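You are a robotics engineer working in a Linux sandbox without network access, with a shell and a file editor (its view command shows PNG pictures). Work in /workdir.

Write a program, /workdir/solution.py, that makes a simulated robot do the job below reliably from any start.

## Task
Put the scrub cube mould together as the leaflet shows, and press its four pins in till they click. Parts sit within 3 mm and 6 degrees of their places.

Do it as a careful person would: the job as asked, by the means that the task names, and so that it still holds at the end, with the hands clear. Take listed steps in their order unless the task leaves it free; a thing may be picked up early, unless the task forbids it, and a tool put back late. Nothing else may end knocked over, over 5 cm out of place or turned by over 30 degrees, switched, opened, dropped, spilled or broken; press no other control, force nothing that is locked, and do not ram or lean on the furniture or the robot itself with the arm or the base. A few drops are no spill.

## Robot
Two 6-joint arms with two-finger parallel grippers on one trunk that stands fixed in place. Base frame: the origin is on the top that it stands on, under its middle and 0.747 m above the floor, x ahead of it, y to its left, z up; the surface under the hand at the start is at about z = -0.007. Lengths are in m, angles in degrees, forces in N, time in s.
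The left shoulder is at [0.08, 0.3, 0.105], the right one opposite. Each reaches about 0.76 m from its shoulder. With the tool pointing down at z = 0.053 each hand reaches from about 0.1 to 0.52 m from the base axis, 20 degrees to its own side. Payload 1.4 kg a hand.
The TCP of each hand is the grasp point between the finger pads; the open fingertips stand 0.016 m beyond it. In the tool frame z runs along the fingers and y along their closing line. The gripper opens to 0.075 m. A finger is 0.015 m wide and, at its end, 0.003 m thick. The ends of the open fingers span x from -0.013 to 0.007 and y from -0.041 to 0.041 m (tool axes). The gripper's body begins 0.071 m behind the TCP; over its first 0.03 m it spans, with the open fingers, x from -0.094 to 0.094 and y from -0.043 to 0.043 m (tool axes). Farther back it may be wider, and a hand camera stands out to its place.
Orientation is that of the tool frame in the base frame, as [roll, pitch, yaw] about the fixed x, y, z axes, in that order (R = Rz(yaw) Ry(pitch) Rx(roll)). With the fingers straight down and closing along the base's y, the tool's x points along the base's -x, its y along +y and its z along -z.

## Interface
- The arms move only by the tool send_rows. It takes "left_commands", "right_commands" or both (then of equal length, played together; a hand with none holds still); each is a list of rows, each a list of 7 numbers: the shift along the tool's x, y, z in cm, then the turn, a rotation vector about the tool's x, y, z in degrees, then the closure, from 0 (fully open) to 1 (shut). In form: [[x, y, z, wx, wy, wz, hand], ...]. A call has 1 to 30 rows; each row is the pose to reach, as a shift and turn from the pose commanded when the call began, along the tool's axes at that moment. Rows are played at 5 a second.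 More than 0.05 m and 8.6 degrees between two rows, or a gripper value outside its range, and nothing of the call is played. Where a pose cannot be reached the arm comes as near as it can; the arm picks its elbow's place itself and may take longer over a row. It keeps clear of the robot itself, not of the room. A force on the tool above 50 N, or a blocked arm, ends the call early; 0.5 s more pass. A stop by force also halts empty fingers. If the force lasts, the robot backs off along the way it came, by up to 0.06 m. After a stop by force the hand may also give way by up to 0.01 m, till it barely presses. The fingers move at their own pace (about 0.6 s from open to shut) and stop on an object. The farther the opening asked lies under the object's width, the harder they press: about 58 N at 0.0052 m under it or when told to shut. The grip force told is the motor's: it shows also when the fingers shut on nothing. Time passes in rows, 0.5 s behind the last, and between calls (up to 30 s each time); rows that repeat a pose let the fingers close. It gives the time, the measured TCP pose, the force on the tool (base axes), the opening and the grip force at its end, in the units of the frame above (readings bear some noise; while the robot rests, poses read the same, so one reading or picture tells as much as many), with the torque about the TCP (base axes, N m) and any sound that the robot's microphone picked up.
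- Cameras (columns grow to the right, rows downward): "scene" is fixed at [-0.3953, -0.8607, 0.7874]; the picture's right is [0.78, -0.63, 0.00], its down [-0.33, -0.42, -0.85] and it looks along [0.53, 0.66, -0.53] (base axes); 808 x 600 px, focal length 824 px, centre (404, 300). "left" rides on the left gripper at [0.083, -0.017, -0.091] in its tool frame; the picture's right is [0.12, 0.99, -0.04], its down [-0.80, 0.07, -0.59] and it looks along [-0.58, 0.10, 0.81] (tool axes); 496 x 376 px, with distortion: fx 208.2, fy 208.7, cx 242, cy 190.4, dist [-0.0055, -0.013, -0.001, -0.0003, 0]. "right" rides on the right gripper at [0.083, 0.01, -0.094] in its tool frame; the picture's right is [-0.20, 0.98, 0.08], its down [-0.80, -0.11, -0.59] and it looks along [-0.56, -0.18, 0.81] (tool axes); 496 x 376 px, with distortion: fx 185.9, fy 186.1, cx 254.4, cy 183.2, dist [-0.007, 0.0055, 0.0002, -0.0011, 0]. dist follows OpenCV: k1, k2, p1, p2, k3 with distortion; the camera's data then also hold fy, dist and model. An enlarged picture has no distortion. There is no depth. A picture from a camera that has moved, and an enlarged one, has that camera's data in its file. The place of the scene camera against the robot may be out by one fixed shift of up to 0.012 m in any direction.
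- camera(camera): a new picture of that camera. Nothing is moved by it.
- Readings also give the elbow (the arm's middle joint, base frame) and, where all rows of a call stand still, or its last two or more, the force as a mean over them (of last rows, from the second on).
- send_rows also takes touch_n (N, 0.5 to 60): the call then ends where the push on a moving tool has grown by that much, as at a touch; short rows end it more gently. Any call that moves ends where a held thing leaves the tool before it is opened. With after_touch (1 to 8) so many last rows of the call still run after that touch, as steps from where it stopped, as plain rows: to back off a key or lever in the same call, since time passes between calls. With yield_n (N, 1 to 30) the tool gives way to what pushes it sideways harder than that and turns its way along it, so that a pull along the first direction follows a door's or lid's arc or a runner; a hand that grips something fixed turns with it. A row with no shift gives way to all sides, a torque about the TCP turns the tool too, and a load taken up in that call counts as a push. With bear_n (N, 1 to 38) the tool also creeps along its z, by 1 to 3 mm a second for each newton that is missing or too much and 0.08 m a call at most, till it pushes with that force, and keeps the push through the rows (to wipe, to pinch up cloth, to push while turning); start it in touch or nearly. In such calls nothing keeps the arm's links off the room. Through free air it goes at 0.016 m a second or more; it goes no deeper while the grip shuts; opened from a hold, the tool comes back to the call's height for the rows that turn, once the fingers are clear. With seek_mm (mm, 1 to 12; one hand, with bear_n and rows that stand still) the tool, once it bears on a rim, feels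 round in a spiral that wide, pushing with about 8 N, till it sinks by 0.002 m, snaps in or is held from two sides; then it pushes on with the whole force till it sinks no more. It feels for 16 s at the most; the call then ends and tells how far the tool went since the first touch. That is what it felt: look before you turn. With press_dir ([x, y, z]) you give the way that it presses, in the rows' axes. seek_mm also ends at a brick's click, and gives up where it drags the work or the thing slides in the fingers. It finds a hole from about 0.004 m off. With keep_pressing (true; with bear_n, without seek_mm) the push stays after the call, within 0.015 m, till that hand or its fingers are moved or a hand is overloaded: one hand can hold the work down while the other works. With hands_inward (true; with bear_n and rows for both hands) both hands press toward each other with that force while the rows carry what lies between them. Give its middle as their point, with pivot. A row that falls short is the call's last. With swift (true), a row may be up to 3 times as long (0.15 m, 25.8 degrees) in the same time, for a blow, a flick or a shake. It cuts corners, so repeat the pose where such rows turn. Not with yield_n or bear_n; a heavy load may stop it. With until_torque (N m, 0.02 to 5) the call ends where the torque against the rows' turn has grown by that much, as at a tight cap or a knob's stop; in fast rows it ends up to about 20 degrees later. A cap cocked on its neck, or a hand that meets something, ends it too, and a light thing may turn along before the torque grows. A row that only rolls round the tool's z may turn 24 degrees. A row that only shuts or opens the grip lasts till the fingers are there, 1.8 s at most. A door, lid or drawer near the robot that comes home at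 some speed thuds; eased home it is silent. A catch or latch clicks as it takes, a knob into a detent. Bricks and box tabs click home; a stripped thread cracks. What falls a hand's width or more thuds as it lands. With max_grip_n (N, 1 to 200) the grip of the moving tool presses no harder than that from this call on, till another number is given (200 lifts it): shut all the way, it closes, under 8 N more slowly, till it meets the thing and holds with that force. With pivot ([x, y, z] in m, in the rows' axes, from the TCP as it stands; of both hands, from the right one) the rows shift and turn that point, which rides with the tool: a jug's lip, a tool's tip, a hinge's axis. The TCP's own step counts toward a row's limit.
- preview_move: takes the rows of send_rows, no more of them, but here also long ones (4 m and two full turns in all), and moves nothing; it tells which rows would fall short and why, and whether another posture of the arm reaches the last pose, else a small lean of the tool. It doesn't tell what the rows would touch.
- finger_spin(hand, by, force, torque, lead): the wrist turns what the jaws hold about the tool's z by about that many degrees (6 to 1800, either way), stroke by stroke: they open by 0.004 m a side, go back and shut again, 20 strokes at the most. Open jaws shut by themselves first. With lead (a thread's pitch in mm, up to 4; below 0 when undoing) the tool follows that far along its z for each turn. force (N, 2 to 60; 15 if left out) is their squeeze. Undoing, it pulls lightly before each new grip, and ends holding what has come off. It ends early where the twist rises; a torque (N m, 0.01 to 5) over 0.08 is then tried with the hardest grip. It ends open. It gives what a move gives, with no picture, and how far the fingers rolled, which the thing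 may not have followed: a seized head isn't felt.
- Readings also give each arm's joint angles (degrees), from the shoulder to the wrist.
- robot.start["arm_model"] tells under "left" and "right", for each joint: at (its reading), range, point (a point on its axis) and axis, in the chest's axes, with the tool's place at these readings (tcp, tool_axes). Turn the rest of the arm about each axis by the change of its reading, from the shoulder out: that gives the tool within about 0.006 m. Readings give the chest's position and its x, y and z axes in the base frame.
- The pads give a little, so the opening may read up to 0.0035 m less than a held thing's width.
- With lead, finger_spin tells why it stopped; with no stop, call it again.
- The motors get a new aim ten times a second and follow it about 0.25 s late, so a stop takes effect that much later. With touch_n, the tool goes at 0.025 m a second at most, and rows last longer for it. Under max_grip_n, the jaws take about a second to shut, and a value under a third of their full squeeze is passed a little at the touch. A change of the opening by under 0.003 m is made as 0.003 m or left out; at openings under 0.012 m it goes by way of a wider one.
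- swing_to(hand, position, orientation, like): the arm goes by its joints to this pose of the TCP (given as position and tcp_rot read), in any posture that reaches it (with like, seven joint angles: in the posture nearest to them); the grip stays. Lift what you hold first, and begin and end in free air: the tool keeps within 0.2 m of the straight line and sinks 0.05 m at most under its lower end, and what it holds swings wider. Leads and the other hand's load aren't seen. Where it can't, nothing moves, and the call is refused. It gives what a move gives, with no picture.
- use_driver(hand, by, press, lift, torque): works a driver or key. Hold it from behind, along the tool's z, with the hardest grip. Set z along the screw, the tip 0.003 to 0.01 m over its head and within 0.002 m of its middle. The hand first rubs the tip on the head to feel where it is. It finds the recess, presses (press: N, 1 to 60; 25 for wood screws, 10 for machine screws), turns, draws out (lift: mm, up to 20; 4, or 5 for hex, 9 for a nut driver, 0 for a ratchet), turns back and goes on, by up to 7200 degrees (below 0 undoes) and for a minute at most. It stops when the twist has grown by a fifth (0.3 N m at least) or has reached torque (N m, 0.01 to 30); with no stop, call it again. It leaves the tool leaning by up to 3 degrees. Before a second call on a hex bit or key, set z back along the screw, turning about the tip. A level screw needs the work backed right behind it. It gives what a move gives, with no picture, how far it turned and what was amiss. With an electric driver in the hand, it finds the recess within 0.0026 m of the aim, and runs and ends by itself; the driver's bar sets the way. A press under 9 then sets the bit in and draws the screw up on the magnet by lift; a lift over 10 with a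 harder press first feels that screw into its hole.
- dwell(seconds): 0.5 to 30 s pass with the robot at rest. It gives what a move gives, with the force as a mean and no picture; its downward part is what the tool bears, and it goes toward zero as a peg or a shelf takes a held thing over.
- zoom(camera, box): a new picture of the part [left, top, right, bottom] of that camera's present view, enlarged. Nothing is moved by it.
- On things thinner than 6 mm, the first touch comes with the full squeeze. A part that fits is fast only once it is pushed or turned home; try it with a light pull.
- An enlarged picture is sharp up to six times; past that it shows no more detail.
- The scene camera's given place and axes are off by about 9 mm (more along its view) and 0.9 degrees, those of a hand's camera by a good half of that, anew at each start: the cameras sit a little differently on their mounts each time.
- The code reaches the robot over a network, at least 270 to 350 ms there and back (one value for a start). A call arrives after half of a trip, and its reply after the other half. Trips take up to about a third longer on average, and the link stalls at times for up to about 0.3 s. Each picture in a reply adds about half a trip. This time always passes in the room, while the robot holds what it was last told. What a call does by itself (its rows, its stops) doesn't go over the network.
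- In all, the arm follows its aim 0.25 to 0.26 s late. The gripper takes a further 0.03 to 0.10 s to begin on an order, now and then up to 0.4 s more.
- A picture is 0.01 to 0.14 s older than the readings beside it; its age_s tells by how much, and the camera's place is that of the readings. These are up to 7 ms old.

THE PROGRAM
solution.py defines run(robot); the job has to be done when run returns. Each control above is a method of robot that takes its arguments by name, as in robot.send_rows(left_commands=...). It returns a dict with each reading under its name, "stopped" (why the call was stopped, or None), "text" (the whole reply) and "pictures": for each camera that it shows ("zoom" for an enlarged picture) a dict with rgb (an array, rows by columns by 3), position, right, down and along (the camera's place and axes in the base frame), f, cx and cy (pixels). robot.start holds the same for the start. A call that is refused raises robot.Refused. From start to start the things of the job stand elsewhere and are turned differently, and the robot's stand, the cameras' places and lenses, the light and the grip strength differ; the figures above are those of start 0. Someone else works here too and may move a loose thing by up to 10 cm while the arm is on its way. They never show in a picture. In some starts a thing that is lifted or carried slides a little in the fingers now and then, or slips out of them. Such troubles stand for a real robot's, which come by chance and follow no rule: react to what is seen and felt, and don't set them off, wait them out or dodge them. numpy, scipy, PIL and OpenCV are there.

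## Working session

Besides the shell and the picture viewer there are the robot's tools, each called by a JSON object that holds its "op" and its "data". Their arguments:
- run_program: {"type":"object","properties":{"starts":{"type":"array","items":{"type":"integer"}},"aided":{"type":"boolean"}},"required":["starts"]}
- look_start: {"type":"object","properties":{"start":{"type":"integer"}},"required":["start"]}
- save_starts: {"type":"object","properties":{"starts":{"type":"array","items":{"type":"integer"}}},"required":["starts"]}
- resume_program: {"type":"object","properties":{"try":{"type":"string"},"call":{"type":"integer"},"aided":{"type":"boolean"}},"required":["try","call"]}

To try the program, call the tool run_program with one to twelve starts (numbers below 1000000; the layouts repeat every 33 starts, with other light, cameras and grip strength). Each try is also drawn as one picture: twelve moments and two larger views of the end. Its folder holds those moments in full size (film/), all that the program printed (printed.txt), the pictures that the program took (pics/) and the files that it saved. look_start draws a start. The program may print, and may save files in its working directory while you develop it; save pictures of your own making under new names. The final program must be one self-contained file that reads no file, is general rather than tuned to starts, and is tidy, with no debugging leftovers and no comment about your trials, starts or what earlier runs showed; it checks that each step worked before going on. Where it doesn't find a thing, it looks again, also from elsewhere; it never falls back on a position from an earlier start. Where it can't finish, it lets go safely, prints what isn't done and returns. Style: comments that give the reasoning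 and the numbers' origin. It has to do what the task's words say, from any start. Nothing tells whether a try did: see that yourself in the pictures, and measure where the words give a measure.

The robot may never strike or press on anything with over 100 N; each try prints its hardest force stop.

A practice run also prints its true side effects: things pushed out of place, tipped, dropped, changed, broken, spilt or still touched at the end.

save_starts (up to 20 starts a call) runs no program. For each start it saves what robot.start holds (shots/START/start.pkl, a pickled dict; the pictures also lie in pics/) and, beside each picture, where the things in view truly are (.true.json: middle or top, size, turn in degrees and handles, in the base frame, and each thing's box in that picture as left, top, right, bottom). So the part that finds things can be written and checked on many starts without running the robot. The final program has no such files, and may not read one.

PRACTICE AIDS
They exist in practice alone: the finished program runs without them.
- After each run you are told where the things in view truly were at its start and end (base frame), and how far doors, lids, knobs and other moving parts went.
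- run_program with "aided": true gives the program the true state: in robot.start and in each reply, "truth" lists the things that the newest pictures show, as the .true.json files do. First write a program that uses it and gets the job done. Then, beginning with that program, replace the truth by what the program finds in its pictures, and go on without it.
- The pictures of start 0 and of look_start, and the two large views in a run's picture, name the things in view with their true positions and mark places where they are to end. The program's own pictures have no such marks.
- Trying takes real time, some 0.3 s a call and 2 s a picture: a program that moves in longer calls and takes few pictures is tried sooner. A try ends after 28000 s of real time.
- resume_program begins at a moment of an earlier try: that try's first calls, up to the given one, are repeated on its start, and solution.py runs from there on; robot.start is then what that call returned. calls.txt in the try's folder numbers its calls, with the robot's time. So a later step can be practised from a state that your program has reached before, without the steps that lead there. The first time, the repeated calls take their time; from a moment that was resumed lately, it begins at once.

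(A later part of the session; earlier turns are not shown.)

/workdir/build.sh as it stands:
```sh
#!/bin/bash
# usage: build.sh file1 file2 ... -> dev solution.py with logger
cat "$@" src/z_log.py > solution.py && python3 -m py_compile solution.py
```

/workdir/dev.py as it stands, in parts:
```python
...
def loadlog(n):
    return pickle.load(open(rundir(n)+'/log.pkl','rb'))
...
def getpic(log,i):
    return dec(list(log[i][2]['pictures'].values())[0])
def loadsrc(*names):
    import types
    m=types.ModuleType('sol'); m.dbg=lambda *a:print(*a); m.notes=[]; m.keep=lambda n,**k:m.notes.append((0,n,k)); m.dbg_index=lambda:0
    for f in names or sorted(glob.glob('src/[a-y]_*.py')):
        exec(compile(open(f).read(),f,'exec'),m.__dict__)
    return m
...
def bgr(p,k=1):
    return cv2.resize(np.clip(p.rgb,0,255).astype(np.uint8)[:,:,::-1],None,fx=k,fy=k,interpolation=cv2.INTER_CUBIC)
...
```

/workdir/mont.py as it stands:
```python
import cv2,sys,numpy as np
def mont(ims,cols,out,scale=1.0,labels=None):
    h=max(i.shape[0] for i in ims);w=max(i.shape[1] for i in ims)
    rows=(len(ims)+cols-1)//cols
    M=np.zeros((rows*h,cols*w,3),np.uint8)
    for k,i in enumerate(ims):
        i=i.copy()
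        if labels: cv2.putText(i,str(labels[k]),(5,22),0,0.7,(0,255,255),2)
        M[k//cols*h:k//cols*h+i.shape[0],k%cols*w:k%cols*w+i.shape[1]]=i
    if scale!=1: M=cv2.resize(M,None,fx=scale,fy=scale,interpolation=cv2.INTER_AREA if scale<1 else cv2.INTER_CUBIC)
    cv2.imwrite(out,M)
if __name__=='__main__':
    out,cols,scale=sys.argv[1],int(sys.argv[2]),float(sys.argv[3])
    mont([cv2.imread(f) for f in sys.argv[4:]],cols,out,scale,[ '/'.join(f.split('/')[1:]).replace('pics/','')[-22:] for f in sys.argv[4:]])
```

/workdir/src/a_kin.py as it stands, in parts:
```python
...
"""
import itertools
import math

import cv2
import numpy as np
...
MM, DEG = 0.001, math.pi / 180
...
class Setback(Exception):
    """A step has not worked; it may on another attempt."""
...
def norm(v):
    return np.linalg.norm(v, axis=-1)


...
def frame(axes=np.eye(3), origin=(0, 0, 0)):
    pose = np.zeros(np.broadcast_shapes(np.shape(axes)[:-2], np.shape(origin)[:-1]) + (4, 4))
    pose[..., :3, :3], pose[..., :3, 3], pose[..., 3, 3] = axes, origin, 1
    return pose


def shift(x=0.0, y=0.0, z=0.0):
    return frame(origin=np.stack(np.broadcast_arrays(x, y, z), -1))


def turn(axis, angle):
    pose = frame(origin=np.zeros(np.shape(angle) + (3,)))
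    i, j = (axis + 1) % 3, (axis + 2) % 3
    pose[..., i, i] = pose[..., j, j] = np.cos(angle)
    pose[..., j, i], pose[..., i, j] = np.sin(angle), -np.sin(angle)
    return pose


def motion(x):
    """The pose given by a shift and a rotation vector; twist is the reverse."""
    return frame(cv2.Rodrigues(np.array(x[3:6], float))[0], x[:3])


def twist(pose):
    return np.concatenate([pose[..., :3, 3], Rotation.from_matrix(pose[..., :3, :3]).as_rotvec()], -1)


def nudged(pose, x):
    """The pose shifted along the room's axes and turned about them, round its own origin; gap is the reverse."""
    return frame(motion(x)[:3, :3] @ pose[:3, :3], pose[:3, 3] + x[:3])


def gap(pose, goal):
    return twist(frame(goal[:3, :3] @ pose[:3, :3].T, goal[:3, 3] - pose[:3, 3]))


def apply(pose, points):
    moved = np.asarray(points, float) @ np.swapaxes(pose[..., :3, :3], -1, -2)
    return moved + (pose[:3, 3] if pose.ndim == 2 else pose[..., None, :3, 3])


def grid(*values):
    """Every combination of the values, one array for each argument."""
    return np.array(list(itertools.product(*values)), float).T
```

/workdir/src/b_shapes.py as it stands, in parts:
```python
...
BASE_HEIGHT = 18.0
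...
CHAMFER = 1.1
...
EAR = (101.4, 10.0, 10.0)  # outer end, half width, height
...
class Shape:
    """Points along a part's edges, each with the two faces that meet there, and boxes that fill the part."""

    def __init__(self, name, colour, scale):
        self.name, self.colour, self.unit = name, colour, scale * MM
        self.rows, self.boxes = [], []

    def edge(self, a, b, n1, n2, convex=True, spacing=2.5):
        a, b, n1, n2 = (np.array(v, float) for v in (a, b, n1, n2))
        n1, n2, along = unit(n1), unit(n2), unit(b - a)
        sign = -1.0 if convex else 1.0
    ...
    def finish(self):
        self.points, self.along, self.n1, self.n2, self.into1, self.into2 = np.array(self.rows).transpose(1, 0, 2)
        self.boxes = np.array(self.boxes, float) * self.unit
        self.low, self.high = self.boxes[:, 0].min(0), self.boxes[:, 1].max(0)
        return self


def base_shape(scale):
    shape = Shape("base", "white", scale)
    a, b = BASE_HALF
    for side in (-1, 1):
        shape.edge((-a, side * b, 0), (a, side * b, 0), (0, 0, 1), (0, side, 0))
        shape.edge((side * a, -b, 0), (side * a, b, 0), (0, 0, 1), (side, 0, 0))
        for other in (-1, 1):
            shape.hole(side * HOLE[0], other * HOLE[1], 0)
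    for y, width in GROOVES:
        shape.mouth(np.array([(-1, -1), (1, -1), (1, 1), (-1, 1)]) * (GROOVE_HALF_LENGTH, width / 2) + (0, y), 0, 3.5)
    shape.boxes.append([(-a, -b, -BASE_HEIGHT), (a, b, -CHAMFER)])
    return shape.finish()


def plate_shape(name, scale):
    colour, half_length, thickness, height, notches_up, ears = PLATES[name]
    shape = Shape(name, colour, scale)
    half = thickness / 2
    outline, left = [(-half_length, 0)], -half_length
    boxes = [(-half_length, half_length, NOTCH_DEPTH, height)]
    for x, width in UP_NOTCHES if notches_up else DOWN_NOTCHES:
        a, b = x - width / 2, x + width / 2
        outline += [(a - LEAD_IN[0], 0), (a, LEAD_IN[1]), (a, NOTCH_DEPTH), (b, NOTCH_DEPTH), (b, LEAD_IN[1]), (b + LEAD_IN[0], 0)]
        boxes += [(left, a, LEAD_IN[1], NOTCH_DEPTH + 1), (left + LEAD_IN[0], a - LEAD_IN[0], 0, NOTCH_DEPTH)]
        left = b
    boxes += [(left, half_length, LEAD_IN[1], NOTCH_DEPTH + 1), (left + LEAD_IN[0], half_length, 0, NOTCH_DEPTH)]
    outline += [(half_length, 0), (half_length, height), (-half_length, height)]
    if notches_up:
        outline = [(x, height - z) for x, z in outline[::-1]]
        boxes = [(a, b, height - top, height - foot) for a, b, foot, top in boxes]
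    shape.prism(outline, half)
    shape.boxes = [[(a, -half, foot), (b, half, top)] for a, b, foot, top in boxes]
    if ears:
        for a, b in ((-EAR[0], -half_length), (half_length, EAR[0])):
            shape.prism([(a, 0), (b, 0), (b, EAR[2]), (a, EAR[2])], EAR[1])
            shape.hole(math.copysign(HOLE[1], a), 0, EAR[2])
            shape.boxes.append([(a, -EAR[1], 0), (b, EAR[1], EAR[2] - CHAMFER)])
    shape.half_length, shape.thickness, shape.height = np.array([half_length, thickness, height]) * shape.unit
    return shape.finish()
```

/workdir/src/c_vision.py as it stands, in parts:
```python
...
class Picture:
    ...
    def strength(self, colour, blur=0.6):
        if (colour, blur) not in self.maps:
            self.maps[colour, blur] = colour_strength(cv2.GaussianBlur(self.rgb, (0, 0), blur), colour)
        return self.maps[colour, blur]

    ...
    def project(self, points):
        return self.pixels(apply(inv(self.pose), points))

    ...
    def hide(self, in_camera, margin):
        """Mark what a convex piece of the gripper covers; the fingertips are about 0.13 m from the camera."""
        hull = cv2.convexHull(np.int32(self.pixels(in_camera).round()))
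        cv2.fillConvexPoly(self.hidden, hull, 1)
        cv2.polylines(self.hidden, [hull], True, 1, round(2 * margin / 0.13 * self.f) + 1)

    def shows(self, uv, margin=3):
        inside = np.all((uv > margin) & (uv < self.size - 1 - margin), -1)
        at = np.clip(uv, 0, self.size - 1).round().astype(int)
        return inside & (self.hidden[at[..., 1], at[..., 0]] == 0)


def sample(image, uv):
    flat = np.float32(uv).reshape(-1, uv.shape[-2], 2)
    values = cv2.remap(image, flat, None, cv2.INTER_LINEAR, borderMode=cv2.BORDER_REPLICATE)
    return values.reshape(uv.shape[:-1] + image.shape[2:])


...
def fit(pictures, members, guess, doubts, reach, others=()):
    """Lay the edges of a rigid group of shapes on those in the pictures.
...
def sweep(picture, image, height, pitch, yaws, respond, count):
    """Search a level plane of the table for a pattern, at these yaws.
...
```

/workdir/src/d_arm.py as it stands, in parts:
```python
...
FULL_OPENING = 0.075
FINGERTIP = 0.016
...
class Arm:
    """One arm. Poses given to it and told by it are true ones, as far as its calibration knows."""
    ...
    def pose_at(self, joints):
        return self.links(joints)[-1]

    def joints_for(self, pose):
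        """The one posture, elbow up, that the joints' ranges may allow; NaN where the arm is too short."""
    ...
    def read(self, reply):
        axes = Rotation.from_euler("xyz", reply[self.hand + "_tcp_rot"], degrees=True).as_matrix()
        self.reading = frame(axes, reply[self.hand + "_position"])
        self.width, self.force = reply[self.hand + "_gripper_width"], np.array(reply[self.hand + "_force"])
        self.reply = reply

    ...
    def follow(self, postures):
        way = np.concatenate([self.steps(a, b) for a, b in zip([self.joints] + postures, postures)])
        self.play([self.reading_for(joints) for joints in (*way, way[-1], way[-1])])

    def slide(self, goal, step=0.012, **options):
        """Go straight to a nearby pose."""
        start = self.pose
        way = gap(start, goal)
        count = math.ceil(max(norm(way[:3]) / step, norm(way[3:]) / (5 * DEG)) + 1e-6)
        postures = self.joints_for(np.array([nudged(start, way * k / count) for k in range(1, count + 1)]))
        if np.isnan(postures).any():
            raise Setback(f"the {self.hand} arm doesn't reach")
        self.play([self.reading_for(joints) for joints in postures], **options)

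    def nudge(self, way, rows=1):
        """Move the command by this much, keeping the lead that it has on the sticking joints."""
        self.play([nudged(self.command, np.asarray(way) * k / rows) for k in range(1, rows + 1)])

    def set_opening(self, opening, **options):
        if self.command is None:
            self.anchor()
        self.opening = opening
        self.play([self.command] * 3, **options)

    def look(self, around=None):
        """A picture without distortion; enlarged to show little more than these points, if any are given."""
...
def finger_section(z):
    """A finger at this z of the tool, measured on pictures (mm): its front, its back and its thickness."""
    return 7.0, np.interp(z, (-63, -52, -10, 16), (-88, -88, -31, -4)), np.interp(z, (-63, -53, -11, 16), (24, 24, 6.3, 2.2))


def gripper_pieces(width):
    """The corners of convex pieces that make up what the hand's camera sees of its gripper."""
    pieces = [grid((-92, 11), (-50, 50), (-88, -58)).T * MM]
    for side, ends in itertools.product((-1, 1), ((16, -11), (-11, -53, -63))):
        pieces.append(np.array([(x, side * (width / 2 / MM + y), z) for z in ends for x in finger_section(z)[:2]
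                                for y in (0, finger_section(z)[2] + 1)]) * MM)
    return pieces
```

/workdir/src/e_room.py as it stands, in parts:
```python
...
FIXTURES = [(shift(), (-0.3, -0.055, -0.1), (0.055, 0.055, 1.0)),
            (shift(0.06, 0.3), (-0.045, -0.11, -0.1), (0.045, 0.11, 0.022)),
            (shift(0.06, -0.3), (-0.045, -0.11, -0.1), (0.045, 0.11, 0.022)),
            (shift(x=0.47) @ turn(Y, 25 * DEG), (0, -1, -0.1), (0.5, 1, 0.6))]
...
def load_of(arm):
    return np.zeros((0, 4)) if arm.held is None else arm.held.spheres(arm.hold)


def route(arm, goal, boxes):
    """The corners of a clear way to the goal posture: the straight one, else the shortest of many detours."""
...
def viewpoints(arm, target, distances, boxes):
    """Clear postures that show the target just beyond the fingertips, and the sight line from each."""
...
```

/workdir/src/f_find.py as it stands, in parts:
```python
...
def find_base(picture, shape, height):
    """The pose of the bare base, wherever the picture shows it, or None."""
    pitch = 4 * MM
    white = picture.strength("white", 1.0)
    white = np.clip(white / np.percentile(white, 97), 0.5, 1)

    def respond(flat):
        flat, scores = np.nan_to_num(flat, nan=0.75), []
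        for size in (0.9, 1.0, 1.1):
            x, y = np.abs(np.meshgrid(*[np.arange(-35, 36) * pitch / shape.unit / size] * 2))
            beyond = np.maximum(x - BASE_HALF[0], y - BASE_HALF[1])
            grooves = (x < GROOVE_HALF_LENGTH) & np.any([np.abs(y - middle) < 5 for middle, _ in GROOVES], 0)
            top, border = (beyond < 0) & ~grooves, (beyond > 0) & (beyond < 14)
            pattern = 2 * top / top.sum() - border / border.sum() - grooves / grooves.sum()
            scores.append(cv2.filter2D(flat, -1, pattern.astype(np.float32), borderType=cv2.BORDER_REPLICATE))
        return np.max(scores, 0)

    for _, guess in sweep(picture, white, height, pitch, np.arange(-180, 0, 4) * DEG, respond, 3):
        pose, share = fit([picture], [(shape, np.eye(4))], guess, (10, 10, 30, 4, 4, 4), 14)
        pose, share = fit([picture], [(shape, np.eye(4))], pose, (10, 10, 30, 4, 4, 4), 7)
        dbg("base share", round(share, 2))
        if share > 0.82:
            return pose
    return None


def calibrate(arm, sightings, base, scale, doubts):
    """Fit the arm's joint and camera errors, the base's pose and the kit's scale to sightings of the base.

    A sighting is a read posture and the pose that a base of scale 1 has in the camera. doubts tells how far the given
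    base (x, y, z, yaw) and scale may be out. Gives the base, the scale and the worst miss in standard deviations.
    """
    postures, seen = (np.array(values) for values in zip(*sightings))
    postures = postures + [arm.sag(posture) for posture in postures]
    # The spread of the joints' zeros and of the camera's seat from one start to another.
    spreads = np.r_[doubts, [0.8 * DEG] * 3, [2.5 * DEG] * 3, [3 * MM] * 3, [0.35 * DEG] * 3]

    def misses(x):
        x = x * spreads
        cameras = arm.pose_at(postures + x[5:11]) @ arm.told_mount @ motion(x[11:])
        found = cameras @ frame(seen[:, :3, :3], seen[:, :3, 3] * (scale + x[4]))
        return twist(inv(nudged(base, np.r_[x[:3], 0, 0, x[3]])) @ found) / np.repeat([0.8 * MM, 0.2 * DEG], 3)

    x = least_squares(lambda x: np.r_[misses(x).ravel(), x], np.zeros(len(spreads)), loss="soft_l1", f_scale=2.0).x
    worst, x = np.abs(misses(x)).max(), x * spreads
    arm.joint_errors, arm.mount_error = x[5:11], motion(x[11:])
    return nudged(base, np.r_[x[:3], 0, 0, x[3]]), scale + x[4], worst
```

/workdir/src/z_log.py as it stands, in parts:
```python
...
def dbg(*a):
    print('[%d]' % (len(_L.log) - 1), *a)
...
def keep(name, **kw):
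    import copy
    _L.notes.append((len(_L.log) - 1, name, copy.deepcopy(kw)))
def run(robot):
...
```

```bash
cd /workdir && python3 - <<'EOF'
s=open('src/b_shapes.py').read()
s=s.replace('''    """Points along a part's edges, each with the two faces that meet there, and boxes that fill the part."""
''','''    """Points along a part's edges, each with the two faces that meet there; boxes that fill it; hulls that hold it."""
''')
s=s.replace("self.rows, self.boxes = [], []","self.rows, self.boxes, self.hulls = [], [], []")
s=s.replace('''        self.boxes = np.array(self.boxes, float) * self.unit
        self.low, self.high = self.boxes[:, 0].min(0), self.boxes[:, 1].max(0)
''','''        self.boxes, self.hulls = (np.reshape(boxes, (-1, 2, 3)) * self.unit for boxes in (self.boxes, self.hulls))
''')
s=s.replace('''    shape.boxes.append([(-a, -b, -BASE_HEIGHT), (a, b, -CHAMFER)])
''','''    shape.boxes.append([(-a, -b, -BASE_HEIGHT), (a, b, -CHAMFER)])
    shape.hulls.append([(-a, -b, -BASE_HEIGHT), (a, b, 0)])
''')
s=s.replace('''    if ears:
''','''    shape.hulls.append([(-half_length, -half, 0), (half_length, half, height)])
    if ears:
''')
s=s.replace('''(b, EAR[1], EAR[2] - CHAMFER)])
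''','''(b, EAR[1], EAR[2] - CHAMFER)])
            shape.hulls.append([(a, -EAR[1], 0), (b, EAR[1], EAR[2])])
''')
s+='''

def fingertips_shape(width):
    """The ends of the two fingers as their own camera sees them, in the tool's frame."""
    shape = Shape("fingertips", "black", 1.0)
    for side in (-1, 1):
        y = side * width / 2 / MM
        shape.edge((7, y + side * 3.2, 14.5), (7, y + side * 6.8, -6), (1, 0, 0), (0, side, 0.15), spacing=1.5)
        shape.edge((7, y + side, 16), (7, y + side * 2, 16), (1, 0, 0), (0, 0, 1), spacing=0.2)
        shape.edge((5, y, 15.5), (-3, y, 15.5), (0, -side, 0), (0, 0, 1), spacing=1.0)
        shape.edge((-6.3, y, 13), (-21.7, y, -6), (0, -side, 0), (-1, 0, 1), spacing=1.7)
    return shape.finish()


class Part(NamedTuple):
    shape: Shape
    pose: np.ndarray


def hulls_of(parts):
    return [(part.pose, low, high) for part in parts for low, high in part.shape.hulls]
'''
open('src/b_shapes.py','w').write(s)
s=open('src/a_kin.py').read()
s=s.replace("import math\n","import math\nfrom typing import NamedTuple\n")
s+='''

def yaw_of(pose):
    return math.atan2(pose[Y, X], pose[X, X])
'''
open('src/a_kin.py','w').write(s)
s=open('src/d_arm.py').read()
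s=s.replace("(-88, -88, -31, -4)), np.interp(z, (-63, -53, -11, 16), (24, 24, 6.3, 2.2))","(-88, -88, -27, -4)), np.interp(z, (-63, -53, -11, 16), (24, 24, 7.7, 3))")
s=s.replace('''        count = math.ceil(max(norm(way[:3]) / step, norm(way[3:]) / (5 * DEG)) + 1e-6)
''','''        count = math.ceil(max(norm(way[:3]) / step, norm(way[3:]) / (5 * DEG)) + 1e-6)
''')
s=s.replace('''    def set_opening(''','''    def settle(self, goal):
        """Make up for the millimetres by which friction keeps the tool from its command."""
        for _ in range(4):
            way = gap(self.pose, goal)
            if norm(way[:2]) < 0.8 * MM and abs(way[Z]) < 1.2 * MM:
                return
            if norm(way[:3]) > 7 * MM:
                raise Setback(f"the {self.hand} hand has met something")
            self.nudge(way)

    def set_opening(''')
open('src/d_arm.py','w').write(s)
s=open('src/e_room.py').read()
s=s.replace("arm.held.spheres(arm.hold)","np.pad(apply(arm.hold, arm.held.points[::4]), ((0, 0), (0, 1)))")
open('src/e_room.py','w').write(s)
s=open('src/f_find.py').read()
s=s.replace("def calibrate(arm, sightings, base, scale, doubts):",'''def find_fingertips(arm, pictures):
    """Where the point between the open fingertips lies in the hand's camera."""
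    # The fingers stay dark while what lies behind them changes from picture to picture.
    picture = copy.copy(pictures[0])
    picture.rgb, picture.maps = np.max([other.rgb for other in pictures], 0), {}
    picture.pose, picture.hidden = arm.told_mount, 0 * picture.hidden
    members = [Part(fingertips_shape(arm.width), np.eye(4))]
    pose, share = max((fit([picture], members, shift(z=z * MM), (6, 6, 6, 0.01, 0.01, 0.01), 10) for z in (0, -8, 8)),
                      key=lambda result: result[1])
    dbg("tips", pose[:3, 3] / MM, share)
    return apply(inv(arm.told_mount) @ pose, (0, 0, FINGERTIP)) if share > 0.75 else None


def calibrate(arm, sightings, tips, base, scale, doubts):''')
s=s.replace('''        return twist(inv(nudged(base, np.r_[x[:3], 0, 0, x[3]])) @ found) / np.repeat([0.8 * MM, 0.2 * DEG], 3)

    x = least_squares(lambda x: np.r_[misses(x).ravel(), x],''','''        base_misses = twist(inv(nudged(base, np.r_[x[:3], 0, 0, x[3]])) @ found) / np.repeat([0.8 * MM, 0.2 * DEG], 3)
        tip_misses = (apply(arm.told_mount @ motion(x[11:]), tips) - (0, 0, FINGERTIP)) / (0.3 * MM)
        return np.r_[base_misses.ravel(), tip_misses]

    x = least_squares(lambda x: np.r_[misses(x), x],''')
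s=s.replace("[3 * MM] * 3, [0.35","[5 * MM] * 3, [0.35")
s=s.replace('''        dbg("base share", round(share, 2))
''','')
s+='''

def find_plates(picture, shape, floor, others):
    """The plates of this kind that stand on a floor at this height, as (share of their edges found, part)."""
    pitch = 1.25 * MM
    aside, length = round((shape.thickness / 2 + 2.5 * MM) / pitch), round(2 * shape.half_length / pitch)

    def respond(flat):
        # The top edge catches the most light: it is a bar that has more of the colour than both its sides.
        ridge = np.nan_to_num(np.tanh((flat - np.maximum(np.roll(flat, aside, 0), np.roll(flat, -aside, 0))) / 20))
        return cv2.blur(ridge, (length, 3))

    found = []
    for score, top in sweep(picture, picture.strength(shape.colour), floor + shape.height, pitch,
                            np.arange(0, 180, 2) * DEG, respond, 5):
        if score > 0.3:
            guess = top @ shift(z=-shape.height)
            pose, share = fit([picture], [Part(shape, np.eye(4))], guess, (15, 3, 1.5, 1, 1, 2), 5, apart(others, guess))
            dbg("  plate", shape.name, pose[:3, 3] / MM, round(yaw_of(pose) / DEG, 1), "score %.2f share %.2f" % (score, share))
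            if share > 0.6:
                found.append((share, Part(shape, pose)))
    return found


def apart(parts, pose):
    """The parts other than the one that is at about this pose."""
    return [part for part in parts if np.any(np.abs(apply(inv(pose), part.pose[:3, 3])[:2]) > (0.06, 0.009))]
'''
open('src/f_find.py','w').write(s)
s=open('src/a_kin.py').read()
s=s.replace("import itertools","import copy\nimport itertools")
open('src/a_kin.py','w').write(s)
EOF
cat > src/g_bench.py <<'EOF'


# ---------------------------------------------------------------- the bench

PARKED = np.array([-75, -20, 100, 70, 90, 0]) * DEG  # either arm, swung out to its own side with the hand raised
TALLEST = 0.075  # nothing of the kit stands higher above the table


class Bench:
    """The two arms and what is known of the things on the table."""

    def __init__(self, robot):
        self.robot = robot
        self.arms = [Arm(robot, "left"), Arm(robot, "right")]
        self.scale, self.table, self.base = 1.0, 0.0, None
        self.shapes = {}
        self.built = []  # the mould so far, in the base's frame
        self.loose = []  # the parts seen elsewhere, in the robot's frame
        self.tray = None

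    def mould(self):
        return [Part(shape, self.base @ pose) for shape, pose in self.built]

    def boxes(self, arm, without=None, high=False):
        """All that the arm has to keep clear of; with high, it stays above whatever may stand on the table."""
        other = self.arms[arm is self.arms[0]]
        boxes = [*FIXTURES, (other.shoulder, (-0.055, -0.055, -0.2), (0.055, 0.055, 0.06)),
                 (shift(), (-1, -1, -1), (1, 1, self.table + TALLEST * high))]
        if high:
            return boxes
        return boxes + hulls_of(part for part in self.mould() + self.loose if part is not without)

    def travel(self, arm, posture, high=False):
        """Bring one arm to a posture, the other out of its way first."""
        other = self.arms[arm is self.arms[0]]
        if np.abs(other.joints - PARKED).max() > 10 * DEG:
            other.follow(route(other, PARKED, self.boxes(other, high=True)))
        arm.follow(route(arm, posture, self.boxes(arm, high=high)))

    def view(self, arm, target, distances, earlier=()):
        """Go to look at the target: as steeply as may be, or from a posture unlike the earlier ones."""
        if arm.held is None and arm.opening < FULL_OPENING:
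            arm.set_opening(FULL_OPENING)
        postures, sights = viewpoints(arm, target, distances, self.boxes(arm, high=True))
        merit = -10 * sights[:, Z] - 0.1 * norm(postures - arm.joints)
        if len(earlier):
            merit = -3 * sights[:, Z] + norm((postures[:, None] - earlier) * (1, 1, 1, 1, 1, 0.5)).min(1)
        self.travel(arm, postures[merit.argmax()], high=True)

    def calibrate(self, arm):
        """Look at the bare base from seven sides, to learn where this arm and its camera truly are."""
        first = self.base is None
        shape = base_shape(1.0)
        targets = itertools.cycle([(0.29, y, 0) for y in (0.1, -0.1, 0.3)])
        base, pictures, sightings, postures = self.base, [], [], []
        for _ in range(20):
            try:
                self.view(arm, next(targets) if base is None else base[:3, 3], (0.24, 0.28, 0.32) if sightings else (0.32,), postures)
            except Setback:
                base = None
                continue
            postures.append(arm.joints)
            pictures.append(arm.look())
            base = find_base(pictures[-1], shape, self.table + BASE_HEIGHT * MM)
            if base is None:
                dbg("no base")
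                continue
            sightings.append((arm.joints_for(arm.reading), inv(pictures[-1].pose) @ base))
            tips = find_fingertips(arm, pictures) if len(sightings) >= 7 else None
            if tips is None:
                continue
            # The second arm is tied to what the first has found, so that both tell of one frame.
            known = not first and norm(base[:2, 3] - self.base[:2, 3]) < 0.04
            guess = self.base if known else shift(*base[:2, 3], self.table + BASE_HEIGHT * MM) @ turn(Z, yaw_of(base))
            sightings = [(posture, facing(seen, inv(arm.pose_at(posture) @ arm.mount) @ guess)) for posture, seen in sightings]
            doubts = (0.003, 0.003, 0.002, 0.5 * DEG, 0.003) if known else (0.05, 0.05, 0.01, 10 * DEG, 0.05)
            fitted, scale, worst = calibrate(arm, sightings, tips, guess, self.scale, doubts)
            dbg("calib", arm.hand, fitted[:3, 3] / MM, round(yaw_of(fitted) / DEG, 1), "scale %.4f worst %.1f" % (scale, worst), arm.joint_errors / DEG, twist(arm.mount_error) / np.repeat([MM, DEG], 3))
            keep("calib", hand=arm.hand, base=fitted, scale=scale, je=arm.joint_errors, me=arm.mount_error, sightings=sightings, tips=tips)
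            if worst < 6:
                # The base is white, which tells this camera's colour cast.
                spots = pictures[-1].project(apply(base, grid(np.linspace(-0.09, 0.09, 10), (-0.04, 0, 0.04), [0]).T))
                white = np.median(sample(pictures[-1].rgb, spots[pictures[-1].shows(spots)]), 0)
                arm.gains, arm.calibrated = 215 / white, True
                self.base, self.scale, self.table = fitted, scale, fitted[Z, 3] - BASE_HEIGHT * MM * scale
                return
            # The sightings disagree, so the base has been moved between them.
            sightings = sightings[3:]
        raise Setback(f"the {arm.hand} camera doesn't find the base")


def facing(pose, like):
    """Of the two poses that look the same for a part with two like ends, the one nearer to another."""
    return pose if pose[:3, X] @ like[:3, X] > 0 else pose @ turn(Z, math.pi)
EOF
cat > exp/e6.py <<'EOF'


def run(robot):
    b = Bench(robot)
    for a, ys in zip(b.arms[::-1], ((-0.27, -0.33), (0.25, 0.36))):
        b.calibrate(a)
        for y in ys:
            b.view(a, (0.29, b.base[1, 3] + y, 0), [0.3]); a.look(); keep("survey")
    pins = [t for t in a.reply["truth"] + robot.camera(camera="left")["truth"] if t["name"] == "locking pin"]
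    pins = {tuple(t["centre"]): t for t in pins}
    for c, t in pins.items():
        done = []
        for k in range(2):
            try:
                b.view(a, c, [0.24, 0.27], done); done.append(a.joints)
                a.look(np.array(c) + grid(*[(-0.02, 0.02)] * 3).T); keep("pin", t=t)
            except Setback as e:
                dbg(c, e)
EOF
./build.sh src/[a-g]_*.py exp/e6.py
```

```text
(no output)
```

{"op": "run_program", "data": {"starts": [12,18,5,27], "aided": true}}

```text
start 12: the program ran to its end; ended at 196 s after 74 calls; force stops 0; side effects: none; picture: runs/010_start12/film.png
truly, at the start (base frame, m): side wall middle [0.37, 0.227, 0.026], turned -94.0 degrees; side wall middle [0.413, 0.224, 0.026], turned 86.0 degrees; long divider middle [0.284, 0.234, 0.026], turned -94.0 degrees; long divider middle [0.327, 0.23, 0.026], turned -94.0 degrees; end wall middle [0.34, -0.33, 0.021], turned 84.0 degrees; end wall middle [0.388, -0.336, 0.021], turned 84.0 degrees; cross divider middle [0.211, -0.316, 0.021], turned 84.0 degrees; cross divider middle [0.254, -0.321, 0.021], turned 102.0 degrees; cross divider middle [0.296, -0.325, 0.021], turned 84.0 degrees; locking pin middle [0.191, 0.31, 0.007], turned 172.0 degrees; locking pin middle [0.295, 0.36, 0.011], turned 26.0 degrees; locking pin middle [0.234, 0.212, 0.032], turned -94.0 degrees; locking pin middle [0.23, 0.162, 0.032], turned -94.0 degrees; mould end tray middle [0.3, -0.326, 0.007], turned -96.0 degrees; mould side tray middle [0.324, 0.23, 0.012], turned -94.0 degrees; card pack middle [0.611, -0.301, 0.013], turned -97.0 degrees
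truly, at the end (base frame, m): side wall middle [0.37, 0.227, 0.026], turned -94.0 degrees; side wall middle [0.413, 0.224, 0.026], turned 86.0 degrees; long divider middle [0.284, 0.234, 0.026], turned -94.0 degrees; long divider middle [0.327, 0.23, 0.026], turned -94.0 degrees; end wall middle [0.34, -0.33, 0.021], turned 84.0 degrees; end wall middle [0.388, -0.336, 0.021], turned 84.0 degrees; cross divider middle [0.211, -0.316, 0.021], turned 84.0 degrees; cross divider middle [0.254, -0.321, 0.021], turned 102.0 degrees; cross divider middle [0.296, -0.325, 0.021], turned 84.0 degrees; locking pin middle [0.191, 0.31, 0.007], turned 172.0 degrees; locking pin middle [0.295, 0.36, 0.011], turned 26.0 degrees; locking pin middle [0.234, 0.212, 0.032], turned -94.0 degrees; locking pin middle [0.23, 0.162, 0.032], turned -94.0 degrees; mould side tray middle [0.324, 0.23, 0.012], turned -94.0 degrees; mould base middle [0.292, -0.023, 0.007], turned -94.0 degrees; mould end tray middle [0.3, -0.326, 0.007], turned -96.0 degrees

start 18: the program ran to its end; ended at 186 s after 73 calls; force stops 0; side effects: none; picture: runs/010_start18/film.png
truly, at the start (base frame, m): side wall middle [0.329, 0.293, 0.019], turned -87.0 degrees; side wall middle [0.372, 0.295, 0.019], turned 93.0 degrees; long divider middle [0.243, 0.289, 0.019], turned -87.0 degrees; long divider middle [0.286, 0.291, 0.019], turned -87.0 degrees; end wall middle [0.348, -0.231, 0.014], turned 89.0 degrees; end wall middle [0.396, -0.231, 0.014], turned 89.0 degrees; cross divider middle [0.217, -0.229, 0.014], turned 89.0 degrees; cross divider middle [0.26, -0.229, 0.014], turned -108.0 degrees; cross divider middle [0.303, -0.23, 0.014], turned 89.0 degrees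; locking pin middle [0.171, 0.391, 0.005], turned -84.0 degrees; locking pin middle [0.212, 0.411, 0.004], turned 136.0 degrees; locking pin middle [0.144, 0.269, 0.003], turned -174.0 degrees; locking pin middle [0.198, 0.212, 0.025], turned -87.0 degrees; mould end tray middle [0.307, -0.23, 0.0], turned -91.0 degrees; mould side tray middle [0.283, 0.291, 0.005], turned -87.0 degrees; card pack middle [0.618, -0.236, 0.006], turned -95.0 degrees
truly, at the end (base frame, m): side wall middle [0.329, 0.293, 0.019], turned -87.0 degrees; side wall middle [0.372, 0.295, 0.019], turned 93.0 degrees; long divider middle [0.243, 0.289, 0.019], turned -87.0 degrees; long divider middle [0.286, 0.291, 0.019], turned -87.0 degrees; end wall middle [0.348, -0.231, 0.014], turned 89.0 degrees; end wall middle [0.396, -0.231, 0.014], turned 89.0 degrees; cross divider middle [0.217, -0.229, 0.014], turned 89.0 degrees; locking pin middle [0.171, 0.391, 0.005], turned -84.0 degrees; locking pin middle [0.212, 0.411, 0.004], turned 136.0 degrees; locking pin middle [0.144, 0.269, 0.003], turned -174.0 degrees; locking pin middle [0.198, 0.212, 0.025], turned -87.0 degrees; mould side tray middle [0.283, 0.291, 0.005], turned -87.0 degrees; mould base middle [0.282, 0.036, 0.0], turned -87.0 degrees; cube mould leaflet middle [0.568, 0.052, 0.123], turned -97.0 degrees; mould end tray middle [0.307, -0.23, 0.0], turned -91.0 degrees

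start 5: the program ran to its end; ended at 215 s after 79 calls; force stops 0; side effects: none; picture: runs/010_start5/film.png
truly, at the start (base frame, m): side wall middle [0.391, 0.342, 0.029], turned -96.0 degrees; side wall middle [0.436, 0.338, 0.029], turned 84.0 degrees; long divider middle [0.301, 0.352, 0.029], turned -96.0 degrees; long divider middle [0.346, 0.347, 0.029], turned -96.0 degrees; end wall middle [0.325, -0.222, 0.023], turned 89.0 degrees; end wall middle [0.375, -0.223, 0.023], turned 89.0 degrees; cross divider middle [0.172, -0.213, 0.023], turned 86.0 degrees; cross divider middle [0.219, -0.239, 0.023], turned 85.0 degrees; cross divider middle [0.278, -0.221, 0.023], turned 89.0 degrees; locking pin middle [0.283, 0.401, 0.014], turned 76.0 degrees; locking pin middle [0.268, 0.51, 0.008], turned 85.0 degrees; locking pin middle [0.175, 0.363, 0.009], turned -28.0 degrees; locking pin middle [0.243, 0.278, 0.035], turned -96.0 degrees; mould side tray middle [0.343, 0.347, 0.014], turned -96.0 degrees; mould end tray middle [0.283, -0.221, 0.009], turned -91.0 degrees; ribbon reel middle [0.57, -0.335, 0.014], turned -136.0 degrees
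truly, at the end (base frame, m): side wall middle [0.391, 0.342, 0.029], turned -96.0 degrees; side wall middle [0.436, 0.338, 0.029], turned 84.0 degrees; long divider middle [0.301, 0.352, 0.029], turned -96.0 degrees; long divider middle [0.346, 0.347, 0.029], turned -96.0 degrees; end wall middle [0.325, -0.222, 0.023], turned 89.0 degrees; end wall middle [0.375, -0.223, 0.023], turned 89.0 degrees; cross divider middle [0.172, -0.213, 0.023], turned 86.0 degrees; cross divider middle [0.219, -0.239, 0.023], turned 85.0 degrees; cross divider middle [0.278, -0.221, 0.023], turned 89.0 degrees; locking pin middle [0.283, 0.401, 0.014], turned 76.0 degrees; locking pin middle [0.268, 0.51, 0.008], turned 85.0 degrees; locking pin middle [0.175, 0.363, 0.009], turned -28.0 degrees; locking pin middle [0.243, 0.278, 0.035], turned -96.0 degrees; mould side tray middle [0.343, 0.347, 0.014], turned -96.0 degrees; mould base middle [0.305, 0.095, 0.009], turned -96.0 degrees; cube mould leaflet middle [0.588, 0.08, 0.132], turned -94.0 degrees

start 27: the program ran to its end; ended at 177 s after 70 calls; force stops 0; side effects: none; picture: runs/010_start27/film.png
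truly, at the start (base frame, m): side wall middle [0.359, 0.28, 0.029], turned -95.0 degrees; side wall middle [0.404, 0.276, 0.029], turned 85.0 degrees; long divider middle [0.269, 0.287, 0.029], turned -95.0 degrees; long divider middle [0.314, 0.283, 0.029], turned -95.0 degrees; end wall middle [0.296, -0.243, 0.024], turned 86.0 degrees; end wall middle [0.346, -0.246, 0.024], turned 86.0 degrees; cross divider middle [0.177, -0.239, 0.024], turned 87.0 degrees; cross divider middle [0.205, -0.237, 0.024], turned 86.0 degrees; cross divider middle [0.25, -0.24, 0.024], turned 86.0 degrees; locking pin middle [0.204, 0.365, 0.018], turned 8.0 degrees; locking pin middle [0.239, 0.322, 0.036], turned 178.0 degrees; locking pin middle [0.157, 0.288, 0.009], turned -180.0 degrees; locking pin middle [0.212, 0.213, 0.036], turned -95.0 degrees; mould side tray middle [0.311, 0.284, 0.015], turned -95.0 degrees; mould end tray middle [0.254, -0.24, 0.01], turned -94.0 degrees; card pack middle [0.604, -0.294, 0.016], turned -102.0 degrees
truly, at the end (base frame, m): side wall middle [0.359, 0.28, 0.029], turned -95.0 degrees; side wall middle [0.404, 0.276, 0.029], turned 85.0 degrees; long divider middle [0.269, 0.287, 0.029], turned -95.0 degrees; long divider middle [0.314, 0.283, 0.029], turned -95.0 degrees; end wall middle [0.296, -0.243, 0.024], turned 86.0 degrees; end wall middle [0.346, -0.246, 0.024], turned 86.0 degrees; cross divider middle [0.177, -0.239, 0.024], turned 87.0 degrees; cross divider middle [0.205, -0.237, 0.024], turned 86.0 degrees; cross divider middle [0.25, -0.24, 0.024], turned 86.0 degrees; locking pin middle [0.204, 0.365, 0.018], turned 8.0 degrees; locking pin middle [0.239, 0.322, 0.036], turned 178.0 degrees; locking pin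 middle [0.157, 0.288, 0.009], turned -180.0 degrees; locking pin middle [0.212, 0.213, 0.036], turned -95.0 degrees; mould side tray middle [0.311, 0.284, 0.015], turned -95.0 degrees; mould base middle [0.277, 0.031, 0.009], turned -95.0 degrees; mould end tray middle [0.254, -0.24, 0.01], turned -94.0 degrees
```

```bash
cd /workdir
for s in 12 18 5 27; do grep -v '^ *$' runs/010_start$s/printed.txt | cut -c1-200; done
cat >> dev.py <<'EOF'
def pics(S,log,notes):
    """index -> Picture as the program had it"""
    out={}
    for i,n,k in notes:
        if n=='pic':
            p=S.Picture(getpic(log,i),k['gains']); p.pose=k['pose']; p.index=i; p.note=k
            for piece in S.gripper_pieces(k['width']): p.hide(S.apply(S.inv(k['mount']),piece),0.0015)
            out[i]=p
    return out
def alltruth(log):
    T={}
    for l in log:
        for t in l[2].get('truth',[]): T[t['name'],tuple(t['centre'])]=t
    return list(T.values())
EOF
python3 -c "
from dev import *
S=loadsrc(); ims=[];im2=[]
for s in (12,18,5,27):
    log,notes=loadlog('runs/010_start%d'%s); P=pics(S,log,notes)
    ims+=[bgr(P[i]) for i,n,k in notes if n=='survey'][::2]
    im2+=[bgr(P[i]) for i,n,k in notes if n=='pin']
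mont(ims,4,'v/m1.png',1.0); print(len(im2)); mont(im2,7,'v/m2.png',0.57)
"
```

```text
[23] tips [-3.29  4.1   2.85] 1.0
[23] calib right [288.85 -22.12  15.12] -93.8 scale 1.0062 worst 3.5 [-0.01 -0.13 -0.55  0.77  0.18 -1.61] [-4.57  0.27 -3.63 -0.17  0.07 -0.22]
[47] tips [-0.1   1.16  1.84] 0.9512195121951219
[47] calib left [293.77 -23.73  14.74] -94.9 scale 1.0054 worst 3.5 [-0.87 -0.15 -0.15 -0.16 -2.03 -1.6 ] [ 0.4   2.27 -1.52  0.34 -0.66 -0.2 ]
wall 200 cpu 6 calls 75
[24] tips [-8.37  1.96 -0.09] 1.0
[24] calib right [284.25  35.     7.28] -87.7 scale 1.0015 worst 1.8 [ 0.03 -0.66  0.01 -0.34  1.38  1.96] [-3.27 -5.06 -5.25 -0.14 -0.37 -0.33]
[50] tips [ 0.41 -1.55  1.31] 1.0
[50] calib left [290.51  36.61   6.11] -88.2 scale 1.0026 worst 5.1 [ 1.05 -0.79  0.11 -3.1   1.54 -4.48] [ 0.68  1.72 -0.23 -0.03  0.33  0.29]
[67] (0.144, 0.269, 0.003) the left camera can't be brought to look there
[67] (0.144, 0.269, 0.003) the left camera can't be brought to look there
wall 197 cpu 7 calls 74
[24] tips [ 5.09  0.13 -6.48] 0.926829268292683
[24] calib right [311.35  92.01  14.67] -96.1 scale 1.0586 worst 2.8 [ 0.01 -0.22  0.   -0.98  1.89 -1.2 ] [ 1.02 -0.81  8.19  0.12 -0.05 -0.32]
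[50] tips [-2.89  1.98  2.76] 1.0
[50] calib left [297.06  92.78  14.77] -95.8 scale 1.0591 worst 2.5 [-0.65 -0.12  0.34  1.6  -1.38  1.17] [-2.61  0.2  -3.75  0.12  0.4   0.15]
wall 228 cpu 7 calls 80
[24] tips [ 5.38  0.23 -5.  ] 1.0
[24] calib right [272.73  33.15  13.78] -93.8 scale 1.0526 worst 2.3 [-0.01 -0.23  0.24 -0.13 -1.16 -2.63] [ 1.11  0.76  7.39  0.21  0.08 -0.24]
[49] tips [ 0.89 -2.25  5.76] 1.0
[49] calib left [292.98  30.85  14.11] -94.5 scale 1.0519 worst 2.6 [-0.21 -0.49 -0.13 -3.58  0.99  1.31] [ 0.54  4.14 -3.76 -0.44  0.49  0.16]
[65] (0.157, 0.288, 0.009) the left camera can't be brought to look there
[65] (0.157, 0.288, 0.009) the left camera can't be brought to look there
wall 186 cpu 6 calls 71
28
```

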